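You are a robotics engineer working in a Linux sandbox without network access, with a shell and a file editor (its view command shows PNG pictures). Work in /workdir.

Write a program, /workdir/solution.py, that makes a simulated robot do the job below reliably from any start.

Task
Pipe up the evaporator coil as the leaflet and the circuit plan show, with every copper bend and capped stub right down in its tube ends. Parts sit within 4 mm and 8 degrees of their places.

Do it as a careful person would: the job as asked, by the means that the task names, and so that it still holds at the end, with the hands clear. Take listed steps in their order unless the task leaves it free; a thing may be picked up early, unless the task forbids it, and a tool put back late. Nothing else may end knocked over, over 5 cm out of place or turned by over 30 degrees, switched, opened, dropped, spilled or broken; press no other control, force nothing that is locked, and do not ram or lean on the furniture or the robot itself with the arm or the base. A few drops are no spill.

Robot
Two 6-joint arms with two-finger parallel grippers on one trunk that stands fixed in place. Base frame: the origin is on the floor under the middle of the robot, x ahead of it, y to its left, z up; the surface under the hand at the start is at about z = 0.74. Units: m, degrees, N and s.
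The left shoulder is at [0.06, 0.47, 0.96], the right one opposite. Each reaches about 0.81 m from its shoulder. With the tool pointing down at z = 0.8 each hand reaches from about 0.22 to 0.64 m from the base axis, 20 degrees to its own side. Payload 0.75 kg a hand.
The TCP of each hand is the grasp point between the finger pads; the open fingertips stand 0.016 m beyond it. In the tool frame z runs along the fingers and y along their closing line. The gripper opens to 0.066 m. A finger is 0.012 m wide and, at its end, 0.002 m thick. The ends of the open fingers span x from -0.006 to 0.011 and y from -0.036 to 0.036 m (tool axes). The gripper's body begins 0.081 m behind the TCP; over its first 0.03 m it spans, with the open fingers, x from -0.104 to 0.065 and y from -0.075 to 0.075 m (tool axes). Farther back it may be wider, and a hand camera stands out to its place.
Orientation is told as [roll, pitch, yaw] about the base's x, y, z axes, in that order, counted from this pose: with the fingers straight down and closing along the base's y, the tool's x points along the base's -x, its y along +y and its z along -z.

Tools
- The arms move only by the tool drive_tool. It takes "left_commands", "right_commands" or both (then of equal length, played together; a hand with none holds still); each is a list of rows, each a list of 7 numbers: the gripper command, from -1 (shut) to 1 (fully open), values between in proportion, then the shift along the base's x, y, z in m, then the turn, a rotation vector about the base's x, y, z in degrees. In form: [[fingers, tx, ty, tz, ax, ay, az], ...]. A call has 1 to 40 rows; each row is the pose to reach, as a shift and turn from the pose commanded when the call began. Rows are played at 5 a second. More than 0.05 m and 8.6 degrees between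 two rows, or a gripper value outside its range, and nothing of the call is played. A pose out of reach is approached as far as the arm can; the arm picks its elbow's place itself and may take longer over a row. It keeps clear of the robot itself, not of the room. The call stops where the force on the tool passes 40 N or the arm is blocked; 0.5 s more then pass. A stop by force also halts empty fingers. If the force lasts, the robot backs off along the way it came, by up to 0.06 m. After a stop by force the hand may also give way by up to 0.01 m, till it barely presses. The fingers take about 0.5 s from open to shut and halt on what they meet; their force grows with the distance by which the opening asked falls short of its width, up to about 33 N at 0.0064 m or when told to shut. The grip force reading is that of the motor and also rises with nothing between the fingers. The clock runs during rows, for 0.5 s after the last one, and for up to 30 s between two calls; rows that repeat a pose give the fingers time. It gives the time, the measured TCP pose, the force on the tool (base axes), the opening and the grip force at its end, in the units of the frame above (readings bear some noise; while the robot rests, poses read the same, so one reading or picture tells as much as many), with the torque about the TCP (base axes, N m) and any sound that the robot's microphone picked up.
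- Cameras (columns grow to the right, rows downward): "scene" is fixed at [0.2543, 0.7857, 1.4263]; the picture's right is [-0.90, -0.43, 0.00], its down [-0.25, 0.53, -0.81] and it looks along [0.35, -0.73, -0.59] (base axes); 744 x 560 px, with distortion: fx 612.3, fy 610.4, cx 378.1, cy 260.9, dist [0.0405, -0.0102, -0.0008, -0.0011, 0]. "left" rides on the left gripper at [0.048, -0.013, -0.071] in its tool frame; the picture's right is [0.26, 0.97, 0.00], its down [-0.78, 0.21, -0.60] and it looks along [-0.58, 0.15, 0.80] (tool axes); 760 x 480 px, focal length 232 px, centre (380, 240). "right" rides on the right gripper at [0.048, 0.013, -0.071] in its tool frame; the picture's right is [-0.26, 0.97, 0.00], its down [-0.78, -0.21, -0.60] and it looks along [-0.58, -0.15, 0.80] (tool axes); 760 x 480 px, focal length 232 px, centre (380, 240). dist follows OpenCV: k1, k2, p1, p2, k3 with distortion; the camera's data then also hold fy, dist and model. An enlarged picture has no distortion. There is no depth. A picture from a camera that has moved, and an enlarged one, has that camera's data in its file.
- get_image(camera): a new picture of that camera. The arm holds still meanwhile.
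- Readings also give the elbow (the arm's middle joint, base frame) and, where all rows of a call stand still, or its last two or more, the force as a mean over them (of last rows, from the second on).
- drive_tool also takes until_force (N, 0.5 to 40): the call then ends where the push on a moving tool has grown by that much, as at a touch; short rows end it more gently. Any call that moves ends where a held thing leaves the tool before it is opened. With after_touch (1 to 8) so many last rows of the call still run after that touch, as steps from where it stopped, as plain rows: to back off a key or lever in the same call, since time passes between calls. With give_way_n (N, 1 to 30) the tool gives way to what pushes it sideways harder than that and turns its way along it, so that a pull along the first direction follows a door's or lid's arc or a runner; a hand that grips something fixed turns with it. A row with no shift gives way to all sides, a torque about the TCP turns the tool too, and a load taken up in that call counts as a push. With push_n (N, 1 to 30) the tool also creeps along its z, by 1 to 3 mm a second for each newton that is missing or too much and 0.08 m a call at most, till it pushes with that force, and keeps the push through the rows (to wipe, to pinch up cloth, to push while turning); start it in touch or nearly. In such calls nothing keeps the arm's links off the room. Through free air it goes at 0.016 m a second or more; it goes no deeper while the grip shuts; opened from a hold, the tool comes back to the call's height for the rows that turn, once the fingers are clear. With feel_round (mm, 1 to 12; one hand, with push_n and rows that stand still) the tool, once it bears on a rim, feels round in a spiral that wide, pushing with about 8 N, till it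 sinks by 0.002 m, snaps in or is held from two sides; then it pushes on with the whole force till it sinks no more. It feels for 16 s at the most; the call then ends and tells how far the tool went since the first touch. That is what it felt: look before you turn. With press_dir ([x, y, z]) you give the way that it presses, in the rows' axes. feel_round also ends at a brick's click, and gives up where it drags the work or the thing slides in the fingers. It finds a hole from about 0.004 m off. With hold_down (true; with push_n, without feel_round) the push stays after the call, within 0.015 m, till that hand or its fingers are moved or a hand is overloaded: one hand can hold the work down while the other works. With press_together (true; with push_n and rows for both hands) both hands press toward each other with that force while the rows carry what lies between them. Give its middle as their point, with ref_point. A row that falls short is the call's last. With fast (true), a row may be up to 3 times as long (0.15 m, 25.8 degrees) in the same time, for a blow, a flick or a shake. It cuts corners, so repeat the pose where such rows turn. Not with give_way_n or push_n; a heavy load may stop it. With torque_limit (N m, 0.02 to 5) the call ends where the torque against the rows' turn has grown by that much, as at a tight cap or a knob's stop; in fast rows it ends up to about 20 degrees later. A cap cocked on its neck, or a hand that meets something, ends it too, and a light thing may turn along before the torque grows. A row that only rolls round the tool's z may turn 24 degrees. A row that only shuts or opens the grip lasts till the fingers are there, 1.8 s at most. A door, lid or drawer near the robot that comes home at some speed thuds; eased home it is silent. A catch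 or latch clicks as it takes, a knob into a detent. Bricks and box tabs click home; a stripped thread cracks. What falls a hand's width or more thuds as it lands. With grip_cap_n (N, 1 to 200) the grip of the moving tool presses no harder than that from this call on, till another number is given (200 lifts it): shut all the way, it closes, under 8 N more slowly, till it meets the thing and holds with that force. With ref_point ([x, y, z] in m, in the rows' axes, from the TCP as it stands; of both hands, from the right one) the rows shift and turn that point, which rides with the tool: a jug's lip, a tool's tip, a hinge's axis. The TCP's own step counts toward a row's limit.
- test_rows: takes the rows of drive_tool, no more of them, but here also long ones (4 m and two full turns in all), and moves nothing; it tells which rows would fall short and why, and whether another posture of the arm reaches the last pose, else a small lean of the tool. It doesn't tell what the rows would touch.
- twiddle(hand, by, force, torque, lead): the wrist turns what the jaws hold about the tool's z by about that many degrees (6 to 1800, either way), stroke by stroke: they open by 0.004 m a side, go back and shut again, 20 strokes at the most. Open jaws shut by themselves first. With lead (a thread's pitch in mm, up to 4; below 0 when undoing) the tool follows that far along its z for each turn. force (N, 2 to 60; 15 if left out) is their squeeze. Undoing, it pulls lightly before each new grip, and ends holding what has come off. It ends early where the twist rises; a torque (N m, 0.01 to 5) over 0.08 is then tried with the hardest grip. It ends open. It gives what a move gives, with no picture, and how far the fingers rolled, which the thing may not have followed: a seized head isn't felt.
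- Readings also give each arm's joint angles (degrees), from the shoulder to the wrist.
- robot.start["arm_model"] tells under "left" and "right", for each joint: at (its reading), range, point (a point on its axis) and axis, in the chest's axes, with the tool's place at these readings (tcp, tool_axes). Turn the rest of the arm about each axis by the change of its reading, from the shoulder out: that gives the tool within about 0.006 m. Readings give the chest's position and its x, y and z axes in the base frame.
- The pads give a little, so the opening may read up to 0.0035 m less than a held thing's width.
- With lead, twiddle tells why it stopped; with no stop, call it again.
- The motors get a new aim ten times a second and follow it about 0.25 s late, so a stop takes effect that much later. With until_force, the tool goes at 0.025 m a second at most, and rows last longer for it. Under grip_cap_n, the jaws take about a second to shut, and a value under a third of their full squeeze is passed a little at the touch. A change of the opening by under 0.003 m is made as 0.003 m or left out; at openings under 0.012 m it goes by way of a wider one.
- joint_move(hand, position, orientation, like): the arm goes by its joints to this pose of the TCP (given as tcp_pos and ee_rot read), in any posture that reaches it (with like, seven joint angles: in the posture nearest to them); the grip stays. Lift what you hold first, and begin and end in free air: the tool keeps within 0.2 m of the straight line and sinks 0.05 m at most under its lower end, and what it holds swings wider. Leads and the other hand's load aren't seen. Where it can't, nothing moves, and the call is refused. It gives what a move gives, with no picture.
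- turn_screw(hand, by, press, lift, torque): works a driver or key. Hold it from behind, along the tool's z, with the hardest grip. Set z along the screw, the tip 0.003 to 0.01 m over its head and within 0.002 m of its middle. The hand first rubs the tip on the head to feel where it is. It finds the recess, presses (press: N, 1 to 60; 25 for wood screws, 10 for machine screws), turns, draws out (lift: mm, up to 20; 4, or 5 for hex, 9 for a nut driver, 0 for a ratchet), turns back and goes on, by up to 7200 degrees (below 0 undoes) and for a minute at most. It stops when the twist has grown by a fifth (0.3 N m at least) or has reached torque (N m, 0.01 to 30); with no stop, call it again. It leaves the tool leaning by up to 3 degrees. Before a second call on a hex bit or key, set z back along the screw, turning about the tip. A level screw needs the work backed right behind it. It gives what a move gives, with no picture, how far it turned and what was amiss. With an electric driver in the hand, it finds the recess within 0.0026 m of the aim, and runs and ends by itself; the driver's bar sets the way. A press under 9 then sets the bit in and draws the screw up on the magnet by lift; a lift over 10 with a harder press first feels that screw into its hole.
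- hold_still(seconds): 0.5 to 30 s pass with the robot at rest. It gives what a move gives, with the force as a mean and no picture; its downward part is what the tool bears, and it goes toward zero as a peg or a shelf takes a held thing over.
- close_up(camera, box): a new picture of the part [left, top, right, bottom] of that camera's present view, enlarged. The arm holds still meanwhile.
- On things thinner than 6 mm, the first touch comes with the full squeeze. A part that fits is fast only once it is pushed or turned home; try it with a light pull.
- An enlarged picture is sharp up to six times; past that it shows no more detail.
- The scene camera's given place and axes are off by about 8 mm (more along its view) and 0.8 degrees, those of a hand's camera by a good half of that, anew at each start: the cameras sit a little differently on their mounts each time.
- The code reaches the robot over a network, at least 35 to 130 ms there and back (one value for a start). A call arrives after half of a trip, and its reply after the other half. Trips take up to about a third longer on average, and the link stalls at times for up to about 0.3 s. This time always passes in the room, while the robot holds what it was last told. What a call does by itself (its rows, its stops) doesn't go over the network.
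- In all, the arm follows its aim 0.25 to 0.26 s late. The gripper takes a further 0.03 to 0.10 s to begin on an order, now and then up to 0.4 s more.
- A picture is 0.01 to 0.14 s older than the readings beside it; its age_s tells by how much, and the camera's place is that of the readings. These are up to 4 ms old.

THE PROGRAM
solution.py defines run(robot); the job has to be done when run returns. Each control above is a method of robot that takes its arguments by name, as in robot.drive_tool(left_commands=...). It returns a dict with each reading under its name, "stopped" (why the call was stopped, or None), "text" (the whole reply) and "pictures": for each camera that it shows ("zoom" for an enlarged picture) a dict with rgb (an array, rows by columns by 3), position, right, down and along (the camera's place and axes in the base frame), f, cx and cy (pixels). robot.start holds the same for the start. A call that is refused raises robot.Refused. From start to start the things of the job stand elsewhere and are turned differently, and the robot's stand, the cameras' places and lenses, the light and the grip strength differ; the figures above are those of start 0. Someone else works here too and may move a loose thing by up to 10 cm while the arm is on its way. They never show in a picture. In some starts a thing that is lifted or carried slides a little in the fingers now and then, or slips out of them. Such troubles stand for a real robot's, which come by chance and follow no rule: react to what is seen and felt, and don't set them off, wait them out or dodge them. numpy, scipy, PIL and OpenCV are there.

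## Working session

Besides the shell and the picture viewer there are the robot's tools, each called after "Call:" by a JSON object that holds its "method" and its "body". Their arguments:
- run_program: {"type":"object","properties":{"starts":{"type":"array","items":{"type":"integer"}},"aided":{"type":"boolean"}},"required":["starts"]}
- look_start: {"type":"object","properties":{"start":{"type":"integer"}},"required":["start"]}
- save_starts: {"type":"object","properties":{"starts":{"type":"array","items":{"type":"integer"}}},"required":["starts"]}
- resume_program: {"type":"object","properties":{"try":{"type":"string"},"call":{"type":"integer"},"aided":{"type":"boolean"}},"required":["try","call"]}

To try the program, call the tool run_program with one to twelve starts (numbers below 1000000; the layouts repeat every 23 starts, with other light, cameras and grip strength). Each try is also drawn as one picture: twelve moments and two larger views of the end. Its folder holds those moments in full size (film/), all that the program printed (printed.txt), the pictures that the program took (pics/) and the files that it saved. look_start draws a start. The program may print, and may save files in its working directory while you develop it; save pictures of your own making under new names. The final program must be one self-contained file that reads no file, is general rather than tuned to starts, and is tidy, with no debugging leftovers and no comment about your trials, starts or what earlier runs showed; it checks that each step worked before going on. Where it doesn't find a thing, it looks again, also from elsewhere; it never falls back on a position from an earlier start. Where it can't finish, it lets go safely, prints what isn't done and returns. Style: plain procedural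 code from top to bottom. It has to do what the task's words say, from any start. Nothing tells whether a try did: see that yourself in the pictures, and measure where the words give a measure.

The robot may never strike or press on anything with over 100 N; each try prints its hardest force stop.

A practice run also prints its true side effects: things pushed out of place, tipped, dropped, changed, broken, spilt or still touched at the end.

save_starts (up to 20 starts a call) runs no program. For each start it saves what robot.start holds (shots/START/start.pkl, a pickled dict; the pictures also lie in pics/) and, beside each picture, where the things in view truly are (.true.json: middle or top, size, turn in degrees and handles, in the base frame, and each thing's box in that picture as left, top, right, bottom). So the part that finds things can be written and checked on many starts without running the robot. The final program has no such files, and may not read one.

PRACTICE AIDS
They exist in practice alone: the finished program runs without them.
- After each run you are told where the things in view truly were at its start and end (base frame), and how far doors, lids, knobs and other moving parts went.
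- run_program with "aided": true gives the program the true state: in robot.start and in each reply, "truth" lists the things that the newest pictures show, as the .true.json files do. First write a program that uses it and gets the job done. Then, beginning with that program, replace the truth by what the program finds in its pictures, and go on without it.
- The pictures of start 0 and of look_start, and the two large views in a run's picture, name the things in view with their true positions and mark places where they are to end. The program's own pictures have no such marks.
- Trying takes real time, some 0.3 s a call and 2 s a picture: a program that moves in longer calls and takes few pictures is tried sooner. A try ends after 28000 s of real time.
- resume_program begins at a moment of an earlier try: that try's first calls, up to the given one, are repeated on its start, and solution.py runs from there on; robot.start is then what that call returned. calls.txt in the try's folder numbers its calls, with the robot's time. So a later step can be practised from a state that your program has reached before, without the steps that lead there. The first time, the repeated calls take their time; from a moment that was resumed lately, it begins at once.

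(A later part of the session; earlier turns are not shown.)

View /workdir/pics/a.png

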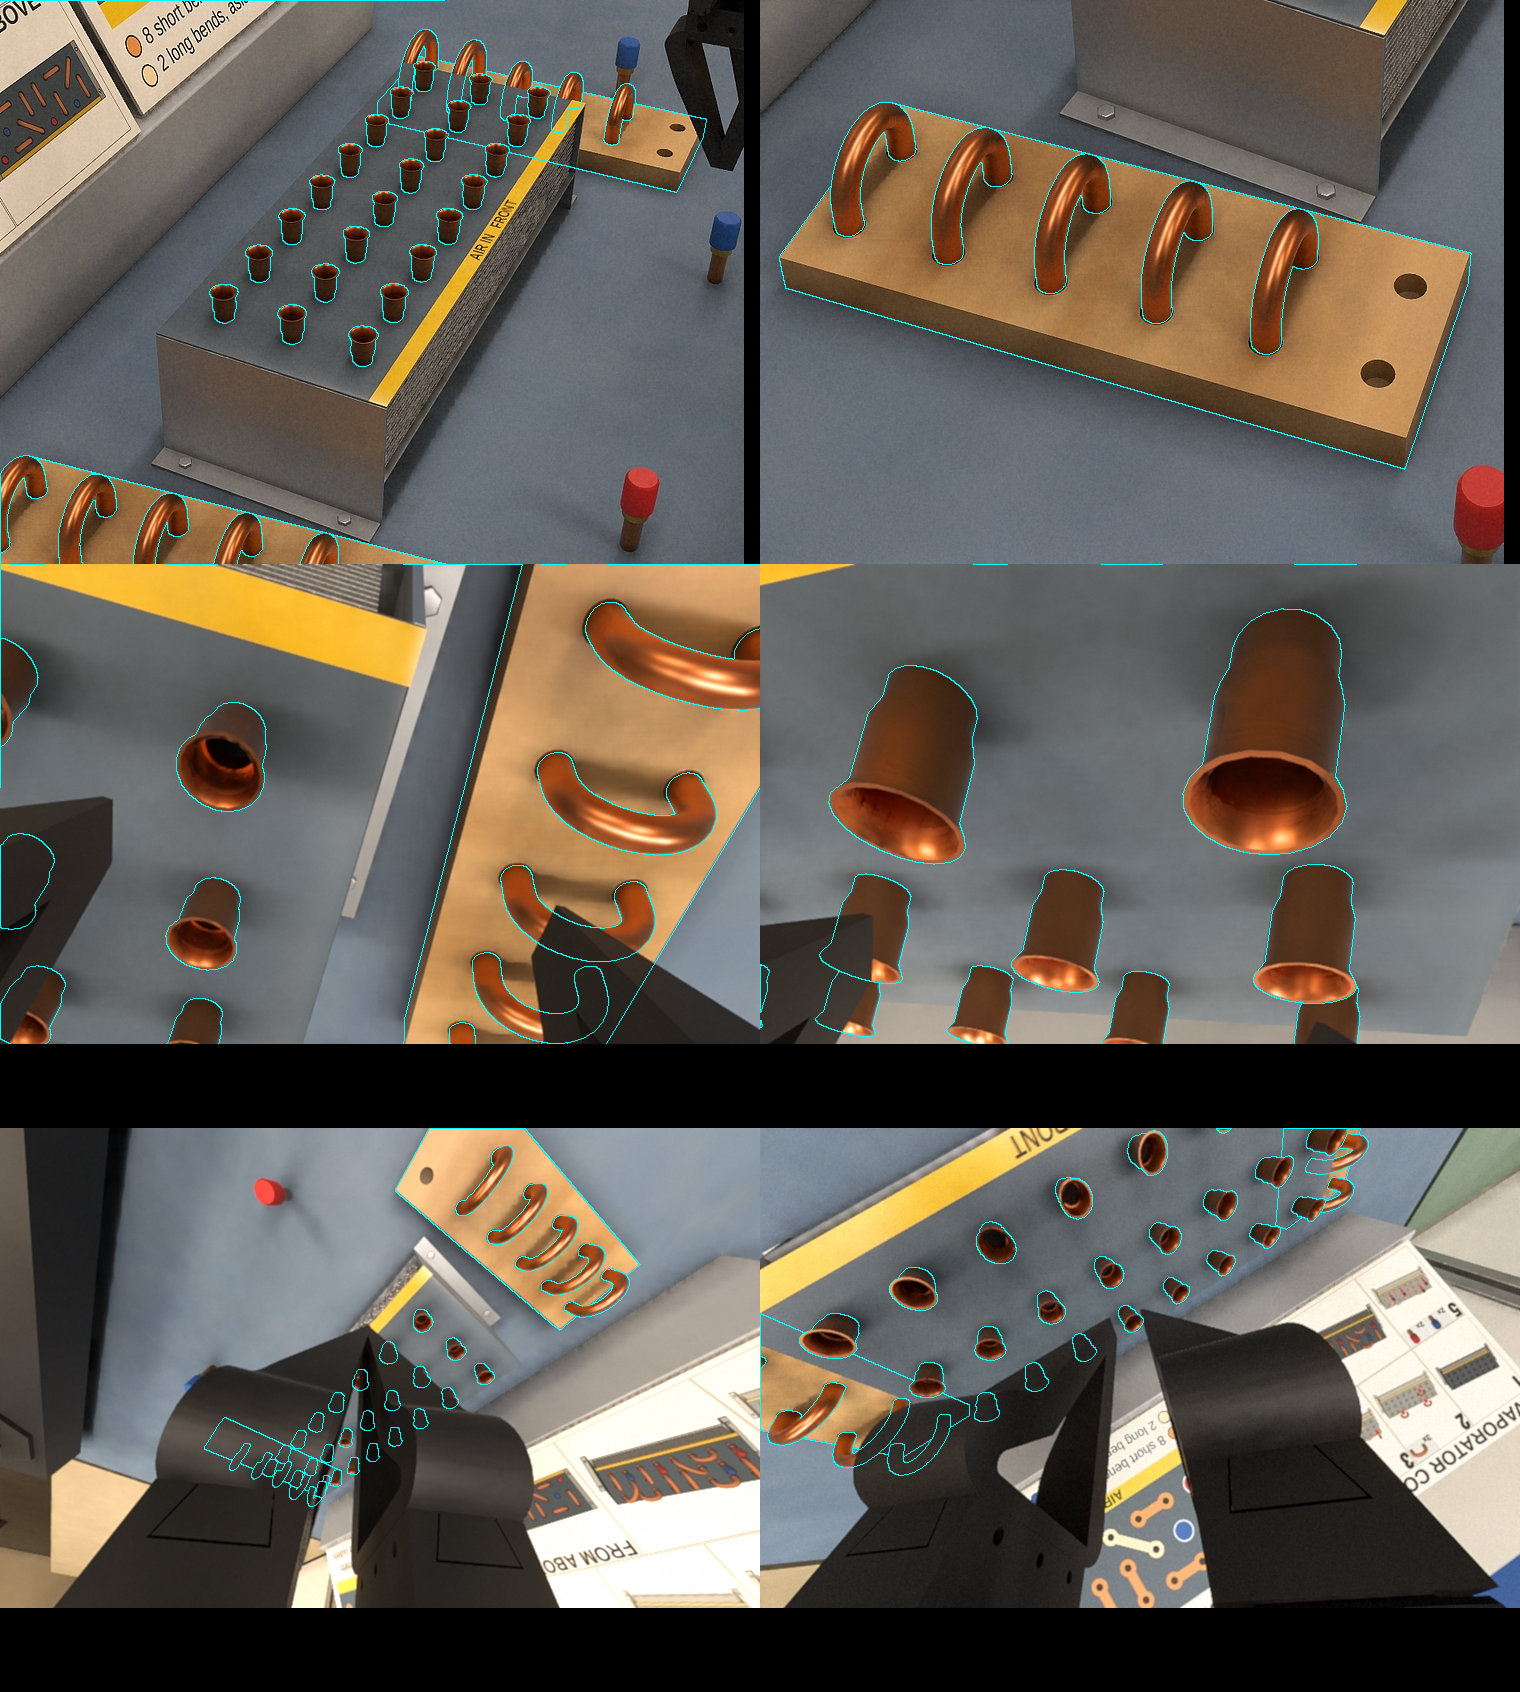

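```bash
cd /workdir; ls -la . dev runs; wc -l dev/*.py; cat dev/vis.py
```

```text
.:
total 32
drwxr-xr-x  7 agent agent 4096 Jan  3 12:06 .
drwxr-xr-x 22 root  root  4096 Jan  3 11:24 ..
drwxr-xr-x  2 agent agent 4096 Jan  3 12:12 dev
drwxr-xr-x  2 agent agent 4096 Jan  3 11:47 pics
drwxr-xr-x  8 agent agent 4096 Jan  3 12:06 runs
drwxr-xr-x 14 agent agent 4096 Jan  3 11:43 shots
-rw-r--r--  1 agent agent 3764 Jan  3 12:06 solution.py
drwxr-xr-x  3 agent agent 4096 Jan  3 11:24 start0

dev:
total 148
drwxr-xr-x 2 agent agent  4096 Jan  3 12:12 .
drwxr-xr-x 7 agent agent  4096 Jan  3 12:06 ..
-rw-r--r-- 1 agent agent  1299 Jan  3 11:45 a.py
-rw-r--r-- 1 agent agent   472 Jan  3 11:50 b.py
-rw-r--r-- 1 agent agent  1037 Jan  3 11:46 base.py
-rw-r--r-- 1 agent agent  1286 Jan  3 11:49 c.py
-rw-r--r-- 1 agent agent 55386 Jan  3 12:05 cal.pkl
-rw-r--r-- 1 agent agent   834 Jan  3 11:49 coils.pkl
-rw-r--r-- 1 agent agent  1121 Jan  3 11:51 d.py
-rw-r--r-- 1 agent agent  1346 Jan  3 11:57 e.py
-rw-r--r-- 1 agent agent  1777 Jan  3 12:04 f.py
-rw-r--r-- 1 agent agent  1134 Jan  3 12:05 g.py
-rw-r--r-- 1 agent agent  1310 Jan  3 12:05 h.py
-rw-r--r-- 1 agent agent  1029 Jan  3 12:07 i.py
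-rw-r--r-- 1 agent agent  2195 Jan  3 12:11 j.py
-rw-r--r-- 1 agent agent  3364 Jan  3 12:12 k.py
-rw-r--r-- 1 agent agent  1631 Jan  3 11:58 kin.py
-rw-r--r-- 1 agent agent   567 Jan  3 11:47 mont.py
-rw-r--r-- 1 agent agent  4380 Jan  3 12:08 plan0.py
-rw-r--r-- 1 agent agent  1024 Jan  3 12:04 plot.py
-rw-r--r-- 1 agent agent 11386 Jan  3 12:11 vis.py

runs:
total 32
drwxr-xr-x 8 agent agent 4096 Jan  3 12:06 .
drwxr-xr-x 7 agent agent 4096 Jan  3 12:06 ..
drwxr-xr-x 4 agent agent 4096 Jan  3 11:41 001_start0
drwxr-xr-x 4 agent agent 4096 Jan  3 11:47 003_start0
drwxr-xr-x 4 agent agent 4096 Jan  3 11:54 004_start0
drwxr-xr-x 4 agent agent 4096 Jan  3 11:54 004_start1
drwxr-xr-x 4 agent agent 4096 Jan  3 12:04 005_start1
drwxr-xr-x 4 agent agent 4096 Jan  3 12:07 006_start0
   25 dev/a.py
    9 dev/b.py
   19 dev/base.py
   28 dev/c.py
   22 dev/d.py
   26 dev/e.py
   33 dev/f.py
   21 dev/g.py
   27 dev/h.py
   19 dev/i.py
   38 dev/j.py
   57 dev/k.py
   32 dev/kin.py
   11 dev/mont.py
   82 dev/plan0.py
   17 dev/plot.py
  214 dev/vis.py
  680 total
import numpy as np, cv2, json
from PIL import Image
from scipy.spatial.transform import Rotation as Rot
PITCH=0.052
UP=np.array([0,0,1.])
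rng=np.random.default_rng(0)
def unit(v): return v/np.maximum(np.linalg.norm(v,axis=-1,keepdims=True),1e-12)
def pose(R,p):
    T=np.eye(4);T[:3,:3]=R;T[:3,3]=p;return T
def flat(x,y,z,yaw): return pose(Rot.from_rotvec([0,0,yaw]).as_matrix(),[x,y,z])
def apply(T,X): return np.asarray(X)@T[:3,:3].T+T[:3,3]
def inv(T): return pose(T[:3,:3].T,-T[:3,:3].T@T[:3,3])
def nudge(T,d,about):
    R=Rot.from_rotvec(d[3:]).as_matrix()
    return pose(R,about+d[:3]-R@about)@T
def gap(A,B):
    return np.r_[A[:3,3]-B[:3,3],Rot.from_matrix(A[:3,:3]@B[:3,:3].T).as_rotvec()]
def ramp(x,a,b): return np.clip((x-a)/(b-a),0,1)
def load(path):
    c=json.load(open(path+'.json')); c['rgb']=np.array(Image.open(path+'.png').convert('RGB')); return c
def hue(rgb):
    f=np.log(rgb+8); return f[...,0]-f[...,1], f[...,1]-f[...,2]
def balance(pic):
    img=cv2.blur(pic['rgb'].astype(np.float32),(5,5));a,b=hue(img)
    table=(a<-.03)&(b<-.02)&(a>-.35)&(b>-.35)&(img[...,1]>70)
    g=np.array([125,142,160])/np.median(img[table],0)
    return (g/g.mean()).astype(np.float32)
def view_of(pic,gain=np.float32(1)):
    rgb=pic['rgb']
    if 'dist' in pic:
        K=np.array([[pic['f'],0,pic['cx']],[0,pic['fy'],pic['cy']],[0,0,1]]);K2=K.copy();K2[1,1]=pic['f']
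        rgb=cv2.undistort(rgb,K,np.array(pic['dist'],float),None,K2)
    R=Rot.from_matrix(np.array([pic['right'],pic['down'],pic['along']]).T).as_matrix()
    img=cv2.GaussianBlur(rgb.astype(np.float32)*gain,(0,0),0.7)
    a,b=hue(cv2.GaussianBlur(img,(0,0),0.6));k=a-.5*b;top=img.max(2)
    red=ramp(a-1.5*b,.35,.5)*ramp(a,.45,.6)*ramp(top,90,120)
    like=dict(copper=ramp(k,.08,.18)*ramp(a+b,.15,.3)*ramp(top,25,45)*(1-red),red=red,blue=ramp(-a-b,.5,.7),
              wood=ramp(a+b,.3,.5)*ramp(k,-.2,-.1)*ramp(top,60,90)*ramp(k,.22,.14))
    dark=ramp(top,80,60)*ramp(a,-.1,-.03)*(1-like['copper'])
    return dict(T=pose(R,pic['position']),f=pic['f'],c=np.array([pic['cx'],pic['cy']])-PIX,rgb=rgb,img=img,like=like,dark=dark)
PIX=0.5
def project(v,X):
    q=apply(inv(v['T']),X)
    return v['f']*q[...,:2]/np.maximum(q[...,2:],1e-3)+v['c'],q[...,2]
def sample(img,uv):
    m=uv.reshape(-1,2);n=len(m)
    m=np.r_[m,np.zeros((1000-n%1000,2))].astype(np.float32).reshape(-1,1000,2)
    return cv2.remap(img,m,None,cv2.INTER_LINEAR).reshape(-1,*img.shape[2:])[:n].reshape(uv.shape[:-1]+img.shape[2:])

# ---- bodies: chains of circles (centre, axis, radius)
def tube(c,a,r,rims,colour,layer=1):
    e1=unit(np.cross(a,[0.36,0.93,0.05]));e2=np.cross(a,e1)
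    t=np.linspace(0,2*np.pi,20,endpoint=False)[None,:,None]
    N=e1[:,None]*np.cos(t)+e2[:,None]*np.sin(t)
    rings=c[:,None]+r[:,None,None]*N
    return dict(c=c,a=a,r=r,rings=rings,X=rings[rims].reshape(-1,3),along=np.cross(a[rims][:,None],N[rims]).reshape(-1,3),tag=np.repeat(rims,20)*1.0,colour=colour,layer=layer,T=np.eye(4))
def turned(profile,colour,at=(0,0,0)):
    z,r=np.array(profile,float).T
    return tube(np.outer(z,UP)+at,np.tile(UP,(len(z),1)),r,np.arange(len(z)),colour)
TUBE_R=0.00625; LEG=0.0245
def bend_body(span,r=None,leg=None,sunk=0):
    r=r or TUBE_R; leg=leg or LEG
    t=np.linspace(0,np.pi,17)
    c=np.r_[[[span/2,0,sunk]],np.c_[span/2*np.cos(t),0*t,leg+span/2*np.sin(t)],[[-span/2,0,sunk]]]
    a=np.r_[[UP],np.c_[-np.sin(t),0*t,np.cos(t)],[-UP]]
    return tube(c,a,np.full(len(c),r),np.array([] if sunk else [0,len(c)-1],int),'copper')
def slab(lo,hi,colour):
    ring=np.array([[lo[0],lo[1]],[hi[0],lo[1]],[hi[0],hi[1]],[lo[0],hi[1]]])
    rings=np.array([np.c_[ring,np.full(4,z)] for z in (lo[2],hi[2])])
    X,along=[],[]
    for p,q in zip(rings.reshape(-1,3),np.roll(rings,1,1).reshape(-1,3)):
        n=int(np.linalg.norm(q-p)/0.006)
        X.append(p+np.outer((np.arange(n)+.5)/n,q-p));along.append(np.tile(unit(q-p),(n,1)))
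    X=np.concatenate(X)
    return dict(rings=rings,X=X,along=np.concatenate(along),tag=np.zeros(len(X)),colour=colour,layer=0,T=np.eye(4))
def put(bodies,T): return [dict(b,T=T) for b in bodies]
def outline(b,eye,step=0.003):
    P,Tn,tag=[b['X']],[b['along']],[b['tag']]
    if 'r' in b:
        seg=np.linalg.norm(np.diff(b['c'],axis=0),axis=1)
        i=np.concatenate([j+(np.arange(n)+.5)/n for j,n in enumerate(np.round(seg/step).astype(int))])
        j=i.astype(int);w=(i-j)[:,None]
        c=b['c'][j]*(1-w)+b['c'][j+1]*w;a=unit(b['a'][j]*(1-w)+b['a'][j+1]*w);r=b['r'][j][:,None]*(1-w)+b['r'][j+1][:,None]*w
        slope=((b['r'][j+1]-b['r'][j])/seg[j])[:,None]
        d=apply(inv(b['T']),eye)-c;h=(d*a).sum(1,keepdims=True);d=d-h*a;L=np.linalg.norm(d,axis=1,keepdims=True)
        cs=(r+slope*h)/np.maximum(L,1e-6);ok=np.abs(cs[:,0])<0.95
        e1=unit(d);e2=np.cross(a,e1)
        for s in (1,-1):
            n=cs*e1+s*np.sqrt(np.clip(1-cs**2,0,1))*e2
            P.append((c+r*n)[ok]);Tn.append((a+slope*n)[ok]);tag.append(j[ok]+.5)
    return apply(b['T'],np.concatenate(P)),np.concatenate(Tn)@b['T'][:3,:3].T,np.concatenate(tag)
def paint(v,bodies):
    lab=np.zeros(v['img'].shape[:2],np.uint8)
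    eye=v['T'][:3,3]; items=[]
    for k,b in enumerate(bodies):
        X=apply(b['T'],b['rings'])
        uv,z=project(v,X)
        if z.min()<0.01 or (uv.reshape(-1,2).max(0)<0).any() or (uv.reshape(-1,2).min(0)>lab.shape[::-1]).any(): continue
        d=np.linalg.norm((X[1:]+X[:-1]).mean(1)/2-eye,axis=1)-10*b['layer']
        items+=[(d[j],k,uv[j:j+2].reshape(-1,2)) for j in range(len(d))]
    for _,k,uv in sorted(items,key=lambda x:-x[0]):
        cv2.fillConvexPoly(lab,cv2.convexHull(np.round(uv*16).astype(np.int32)),k+1,8,4)
    return lab
def contour(v,bodies,which=None):
    lab=paint(v,bodies);H,W=lab.shape
    cols=np.array(['none']+[b['colour'] for b in bodies])
    which=[k-1 for k in np.flatnonzero(np.bincount(lab.ravel())) if k and (which is None or k-1 in which)] or [0]
    parts=[outline(bodies[k],v['T'][:3,3]) for k in which]
    X,Tn,tag=[np.concatenate(x) for x in zip(*parts)]
    own=np.concatenate([np.full(len(p[0]),k+1) for k,p in zip(which,parts)])
    uv,z=project(v,X)
    t=unit(project(v,X+1e-4*Tn)[0]-uv);n=np.c_[t[:,1],-t[:,0]]
    def at(p):
        p=np.round(p).astype(int);return lab[p[:,1].clip(0,H-1),p[:,0].clip(0,W-1)]
    n[at(uv+2.5*n)==own]*=-1
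    ok=(z>0.02)&(uv>4).all(1)&(uv<[W-5,H-5]).all(1)&(at(uv-1.5*n)==own)&(cols[at(uv+3*n)]!=cols[own])&(cols[at(uv+1.5*n)]!=cols[own])
    return {k:x[ok] for k,x in dict(X=X,uv=uv,n=n,own=own,tag=tag,z=z,colour=cols[own]).items()}
def edges(v,bodies,which,reach):
    """reach in m at the point"""
    e=contour(v,bodies,which)
    px=np.clip(reach*v['f']/e['z'],1.5,25)[:,None]
    S=int(np.ceil(px.max(initial=2)))+4
    s=np.arange(-S,S+.1,0.5)
    line=e['uv'][:,None]+s[None,:,None]*e['n'][:,None]
    prof=sample(v['img'],line)
    lk=np.zeros(line.shape[:2],np.float32)
    for colour in set(e['colour']):
        m=e['colour']==colour;lk[m]=sample(v['like'][colour],line[m])
    g=np.linalg.norm(prof[:,2:]-prof[:,:-2],axis=2)[:,4:-4]; s=s[5:-5]
    dark=sample(v['dark'],line)
    sc=g**.3*np.clip(lk[:,:-10]-lk[:,10:],0,1)*(1-dark[:,10:])*np.exp(-0.5*(s/px)**2)*(g>3)
    sc[:,1:-1]*=(g[:,1:-1]>=g[:,:-2])&(g[:,1:-1]>g[:,2:]);sc[:,[0,-1]]=0
    j=sc.argmax(1).clip(1,len(s)-2);i=np.arange(len(j))
    e['d']=s[j]+0.25*(g[i,j-1]-g[i,j+1])/np.minimum(g[i,j-1]-2*g[i,j]+g[i,j+1],-1e-6)
    e['px']=px[:,0]
    ok=sc[i,j]>0.5
    free=(sample(v['dark'],e['uv']+3*e['n'])<.5)&(sample(v['dark'],e['uv']-3*e['n'])<.5)
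    return dict({k:x[ok] for k,x in e.items()},total=int((free|ok).sum()))
def rows(v,e,about):
    """d(offset along normal)/d(shift, turn) of the points"""
    R=v['T'][:3,:3];q=apply(inv(v['T']),e['X']);n=e['n']
    g=(v['f']/q[:,2:]*np.c_[n,-(n*q[:,:2]).sum(1)/q[:,2]])@R.T
    return np.c_[g,np.cross(e['X']-about,g)]
def solve(J,d,scale,prior,off):
    x=np.zeros(J.shape[1])
    for it in range(6):
        r=d-J@x;w=1/(1+(r/scale)**2)**(1 if it<2 else 2)
        A=J.T@(J*w[:,None])+prior
        x=np.linalg.solve(A,J.T@(w*d)-prior@off)
    return x,d-J@x,A
def search(views,bodies,which,about,sig,count=600,rounds=5):
    """coarse: the shift and turn of the bodies that lays them best on their colour"""
    sets=[]
    for v in views:
        e=contour(v,bodies,which)
        k=rng.permutation(len(e['X']))[:250];e={a:x[k] for a,x in e.items()}
        sets.append((v,e,rows(v,e,about),))
    mean=np.zeros(6);cov=np.diag(np.array(sig)**2)
    for it in range(rounds):
        D=np.r_[[mean],rng.multivariate_normal(mean,cov,count)]
        R=Rot.from_rotvec(D[:,3:]).as_matrix()
        score=-0.5*((D/sig)**2).sum(1)
        for v,e,_ in sets:
            uv=project(v,(e['X']-about)@R.transpose(0,2,1)+(about+D[:,:3])[:,None])[0]
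            off=e['n']*((0.005-0.003*it/rounds)*v['f']/e['z'])[:,None]
            for colour in set(e['colour']):
                m=e['colour']==colour
                score+=(sample(v['like'][colour],uv[:,m]-off[m])*(1-sample(v['like'][colour],uv[:,m]+off[m]))).sum(1)
        top=D[np.argsort(-score)[:count//25]]
        mean=top[:5].mean(0) if it else top.mean(0);cov=np.cov(top.T)*1.3+np.diag(np.array(sig)**2)*0.003
    return top[0]
def register(v,bodies,reaches,sig=(0.01,0.05),coarse=True,about=None):
    sig=np.repeat(sig,3)
    about=v['T'][:3,3]+0.09*v['T'][:3,2] if about is None else about
    off=np.zeros(6)
    if coarse:
        d=search([v],bodies,None,about,sig,1500)
        v['T']=inv(nudge(np.eye(4),d,about))@v['T'];off-=d
    prior=np.diag(1/sig**2)
    for reach in reaches:
        e=edges(v,bodies,None,reach)
        x,r,A=solve(-rows(v,e,about),e['d'],np.maximum(.8,e['px']/3),prior,off)
        v['T']=nudge(v['T'],x,about);off+=x
    e['r']=r
    return e
def draw(v,e=None,bodies=None,k=2):
    im=cv2.resize(v['rgb'],None,fx=k,fy=k,interpolation=cv2.INTER_CUBIC)
    if bodies:
        lab=paint(dict(v,f=v['f']*k,c=(v['c']+.5)*k-.5,img=im),bodies)
        im[(lab!=np.roll(lab,1,0))|(lab!=np.roll(lab,1,1))]=(0,255,255)
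    if e is not None:
        for u,r in zip(e['uv']+e['d'][:,None]*e['n'],e['r']): cv2.circle(im,tuple(np.round((u+.5)*k-.5).astype(int)),1,(0,255,0) if abs(r)<1.2 else (255,0,255),-1)
    return im
GRID=np.array([[(1-r)*PITCH,(3.5-k)*PITCH,0] for r in range(3) for k in range(8)])
def fit(views,bodies,which,T,sig,reaches,coarse=True,about=None):
    """pose T of the bodies numbered in which"""
    sig=np.array(sig,float);off=np.zeros(6);prior=np.diag(1/sig**2)
    def setT(T):
        for k in which: bodies[k]=dict(bodies[k],T=T)
    setT(T)
    about=apply(T,[0,0,0.03]) if about is None else about
    if coarse:
        d=search(views,bodies,which,about,sig,800);T=nudge(T,d,about);off+=d;setT(T)
    for reach in reaches:
        E=[edges(v,bodies,which,reach) for v in views]
        x,r,A=solve(np.concatenate([rows(v,e,about) for v,e in zip(views,E)]),np.concatenate([e['d'] for e in E]),np.maximum(.8,np.concatenate([e['px'] for e in E])/3),prior,off)
        T=nudge(T,x,about);off+=x;setT(T)
    for e,rr in zip(E,np.split(r,np.cumsum([len(e['d']) for e in E])[:-1])): e['r']=rr
    return T,E,A
def tags(v,e,m=None):
    for t in np.unique(e['tag']):
        k=(e['tag']==t)&(m if m is not None else True)
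        if k.sum(): print('%.1f:%d:%.2f'%(t,k.sum(),np.median(e['r'][k]*e['z'][k]/v['f'])*1e3),end=' ')
    print()
```

```bash
cd /workdir; cat dev/kin.py; cat dev/base.py; cat dev/plan0.py
```

```text
import numpy as np
from scipy.spatial.transform import Rotation as Rot
DOWN=np.diag([-1.,1,-1])
def rpy2R(a): return Rot.from_euler('xyz',a,degrees=True).as_matrix()@DOWN
SIDE={'left':1,'right':-1}
SHOULDER={h:np.array([0.06,0.47*s,0.96]) for h,s in SIDE.items()}
UPPER,KINK,FORE,HAND=np.hypot(0.3,0.05955),np.arctan2(0.05955,0.3),0.3,0.1997
def rz(a):
    c,s=np.cos(a),np.sin(a);o=0*c
    return np.stack([c,-s,o,s,c,o,o,o,o+1],-1).reshape(np.shape(a)+(3,3))
def ry(a):
    c,s=np.cos(a),np.sin(a);o=0*c
    return np.stack([c,o,s,o,o+1,o,-s,o,c],-1).reshape(np.shape(a)+(3,3))
def fk(h,q):
    A=rz(q[0]);B=A@ry(q[1]+q[2]);C=B@rz(q[3]);R=C@ry(q[4])@rz(q[5])
    elbow=SHOULDER[h]+UPPER*(A@ry(q[1]+KINK))[:,2];wrist=elbow+FORE*B[:,2]
    T=np.eye(4);T[:3,:3]=R;T[:3,3]=wrist+HAND*R[:,2]
    axes=np.array([A[:,2],A[:,1],A[:,1],B[:,2],C[:,1],R[:,2]]);at=np.array([SHOULDER[h],SHOULDER[h],elbow,wrist,wrist,wrist])
    return T,axes,at
def ik(h,T):
    R=T[...,:3,:3];w=T[...,:3,3]-HAND*R[...,2]-SHOULDER[h]
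    d=np.linalg.norm(w,axis=-1);lean=np.arccos(w[...,2]/d)
    a=np.arccos(np.clip((d*d+UPPER**2-FORE**2)/(2*d*UPPER),-1,1));b=np.arccos(np.clip((d*d-UPPER**2+FORE**2)/(2*d*FORE),-1,1))
    q0=np.arctan2(w[...,1],w[...,0])
    W=np.swapaxes(rz(q0)@ry(lean+b),-1,-2)@R
    return np.stack([q0,lean-a-KINK,a+b+KINK,np.arctan2(W[...,1,2],W[...,0,2]),np.arccos(np.clip(W[...,2,2],-1,1)),np.arctan2(W[...,2,1],-W[...,2,0])],-1)
def load_terms(h,q):
    T,ax,at=fk(h,q)
    dirs=np.array([(at[2]-at[1])/UPPER,(at[3]-at[2])/FORE,T[:3,2],T[:3,0]])
    F=-np.cross(ax[:,None],dirs[None])[...,2]
    F[2:,0]=0;F[3:,1]=0
    return F
import numpy as np, pickle
from scipy.spatial.transform import Rotation as Rot
DOWN=np.diag([-1.,1,-1])
def rpy2R(a): return Rot.from_euler('xyz',a,degrees=True).as_matrix()@DOWN
def R2rpy(R): return Rot.from_matrix(R@DOWN.T).as_euler('xyz',degrees=True)
cmd={}; grip={'left':1,'right':1}
def init(robot):
    for h in ('left','right'):
        cmd[h]=(np.array(robot.start[h+'_tcp_pos']),rpy2R(robot.start[h+'_ee_rot']))
def move(robot,h,p,R,g=None,step=0.03,hold=1,**kw):
    if g is not None: grip[h]=g
    p0,R0=cmd[h]; d=np.array(p)-p0; rv=Rot.from_matrix(R@R0.T).as_rotvec(degrees=True)
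    n=int(max(1,np.ceil(np.linalg.norm(d)/step),np.ceil(np.linalg.norm(rv)/7)))
    rows=[[grip[h],*(d*k/n),*(rv*k/n)] for k in range(1,n+1)]
    rows+= [rows[-1]]*hold
    r=robot.drive_tool(**{h+'_commands':[[float(x) for x in row] for row in rows]},**kw)
    cmd[h]=(np.array(p,float),R)
    print(h,'cmd',np.round(p,4),np.round(R2rpy(R),1),'got',r[h+'_tcp_pos'],r[h+'_ee_rot'],r[h+'_wrist_force'],r[h+'_opening'],r['stopped'])
    return r
import sys,time,pickle; sys.path.insert(0,'dev')
from vis import *
from kin import *
from scipy.spatial import cKDTree
np.set_printoptions(precision=2,suppress=True,linewidth=200)
def hand_balls(h,opening):
    B=[]
    for s in (1,-1):
        for z,x0,x1,y0,y1 in ((15,0,9,0,3),(10,-3,10,.5,4.5),(4,-6,11,1,7),(-4,-9,13,2,10),(-13,-13,14,3,14),(-25,-18,16,4,20),(-40,-24,22,5,26),(-54,-30,28,6,28),(-70,-21,20,7,28)):
            r=(y1-y0)/2
            B+=[(x,s*(opening*500+y0+r),z,r) for x in np.linspace(x0+r,x1-r,3)]
    B+=[(x,y,z,10) for x in (-12,8) for z in (-86,-97) for y in np.linspace(-67,67,9)]
    B+=[(22,0,-100,12),(-30,0,-97,14),(52,-14*SIDE[h],-81,14),(36,-10*SIDE[h],-84,6),(24,-6*SIDE[h],-86,6)]
    B+=[(-88,0,-116,32),(-55,0,-125,16),(-10,0,-122,30),(0,0,-160,38),(0,0,-200,40)]
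    return np.array(B)/1000
def grasps(span):
    G=[];info=[]
    for phi in np.radians([-40,-20,0,20,40]):
        c=np.array([span/2*np.sin(phi),0,LEG+span/2*np.cos(phi)]);t=np.array([np.cos(phi),0,-np.sin(phi)])
        for th in np.radians(np.arange(0,81,5)):
            for az in np.radians(np.arange(0,360,7.5)) if th else [0]:
                z=np.array([np.sin(th)*np.cos(az),np.sin(th)*np.sin(az),-np.cos(th)])
                if abs(z@t)>0.85: continue
                for s in (1,-1):
                    y=s*unit(np.cross(z,t));R=np.c_[np.cross(y,z),y,z]
                    G.append(pose(R,c-R@[0.003,0,0.005]));info.append([*np.degrees([phi,th,az,np.arccos(abs(y[1])),np.arcsin(abs(z@t))])])
    return np.array(G),np.array(info)
def chain(span,T):
    b=bend_body(span);c=np.r_[b['c'],[[span/2,0,.012],[-span/2,0,.012]]];return apply(T,c)
def clear(h,T,opening,pts,boxes):
    B=hand_balls(h,opening)
    X=B[:,:3]@T[:,:3,:3].transpose(0,2,1)+T[:,None,:3,3]
    d=cKDTree(pts).query(X)[0]-0.0065
    for F,half in boxes:
        q=np.abs(apply(inv(F),X))-half
        d=np.minimum(d,np.linalg.norm(np.maximum(q,0),axis=-1)+np.minimum(q.max(-1),0))
    return (d-B[:,3]).min(1)
def reach_ok(h,T):
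    q=np.degrees(ik(h,T))
    return (q[:,1]<67)&(q[:,2]>11.2+16)&(np.abs(q[:,3])<110)&(q[:,4]>12)&(q[:,4]<120)&(np.abs(q[:,5])<165)
PLAN=[((0,1),(0,2)),((0,5),(0,6)),((2,1),(2,2)),((0,3),(1,3)),((0,4),(1,4)),((0,0),(1,0)),((1,5),(2,5)),((1,7),(2,7)),((1,6),(0,7)),((1,2),(2,3))]
coils=pickle.load(open('dev/coils.pkl','rb'))
GS={0:grasps(PITCH),1:grasps(PITCH*2**.5)}
FLIP=flat(0,0,0,np.pi)
def feas(h,F,long,pts,boxes,lift):
    G,info=GS[long];T=F@G
    ok=reach_ok(h,T)&reach_ok(h,flat(0,0,lift,0)@T)
    c=np.full(len(G),-1.0)
    if ok.any(): c[ok]=clear(h,T[ok],0.024,pts,boxes)
    return c
if __name__=='__main__':
  for st in range(12):
    C=flat(coils[st][0],coils[st][1],0.866,coils[st][2])
    T={}
    for cam in ('scene','left','right'):
        for t in json.load(open(f'shots/{st}/pics/000_{cam}.true.json'))['things']:
            if 'bend' in t['name'] and 'block' not in t['name']: T[tuple(t['centre'])]=t
    src={h:sorted([(t['centre'][0],flat(*t['centre'][:2],0.748,np.radians(t['yaw'])),int('long' in t['name'])) for t in T.values() if t['centre'][1]*SIDE[h]>0],key=lambda x:x[0]) for h in SIDE}
    boxes=[(C@flat(0,0,-0.073,0),[0.085,0.21,0.053]),(flat(0,0,0.66,0),[2,2,0.1])]
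    pts=np.concatenate([apply(C,GRID+[dx,dy,-.004]) for dx,dy in ((.003,0),(-.003,0),(0,.003),(0,-.003))])
    pick={}
    for h in SIDE:
        for k,(x,F,lg) in enumerate(src[h]):
            o=np.concatenate([pts]+[chain(PITCH*2**(.5*l),F2) for _,F2,l in src[h][k+1:]])
            pick[h,k]=(feas(h,F,lg,o,boxes,0.02),feas(h,F@FLIP,lg,o,boxes,0.02),lg)
    print('start',st,np.round(coils[st],2))
    for a,b in PLAN:
        A,B=apply(C,GRID[a[0]*8+a[1]]),apply(C,GRID[b[0]*8+b[1]]);lg=int(np.linalg.norm(A-B)>.06)
        F=flat(*((A+B)/2)[:2],0.866-0.013,np.arctan2(*(A-B)[1::-1]))
        s=''
        for h in SIDE:
            c=feas(h,F,lg,pts,boxes,0.025);info=GS[lg][1]
            s+=' '+h[0]+':'
            for k in range(len(src[h])):
                if pick[h,k][2]!=lg: continue
                ok=(np.minimum(c,np.maximum(*pick[h,k][:2]))>0.003)
                if ok.any():
                    j=np.flatnonzero(ok);j=j[np.argmin(info[j,3]+.3*info[j,1]+.2*abs(info[j,0]))]
                    s+=' %2d/%2d'%(info[j,3],info[j,1])
                else: s+='   -  '
        print('  ',a,b,s)
        pts=np.r_[pts,chain(PITCH*2**(.5*lg),F)]
```

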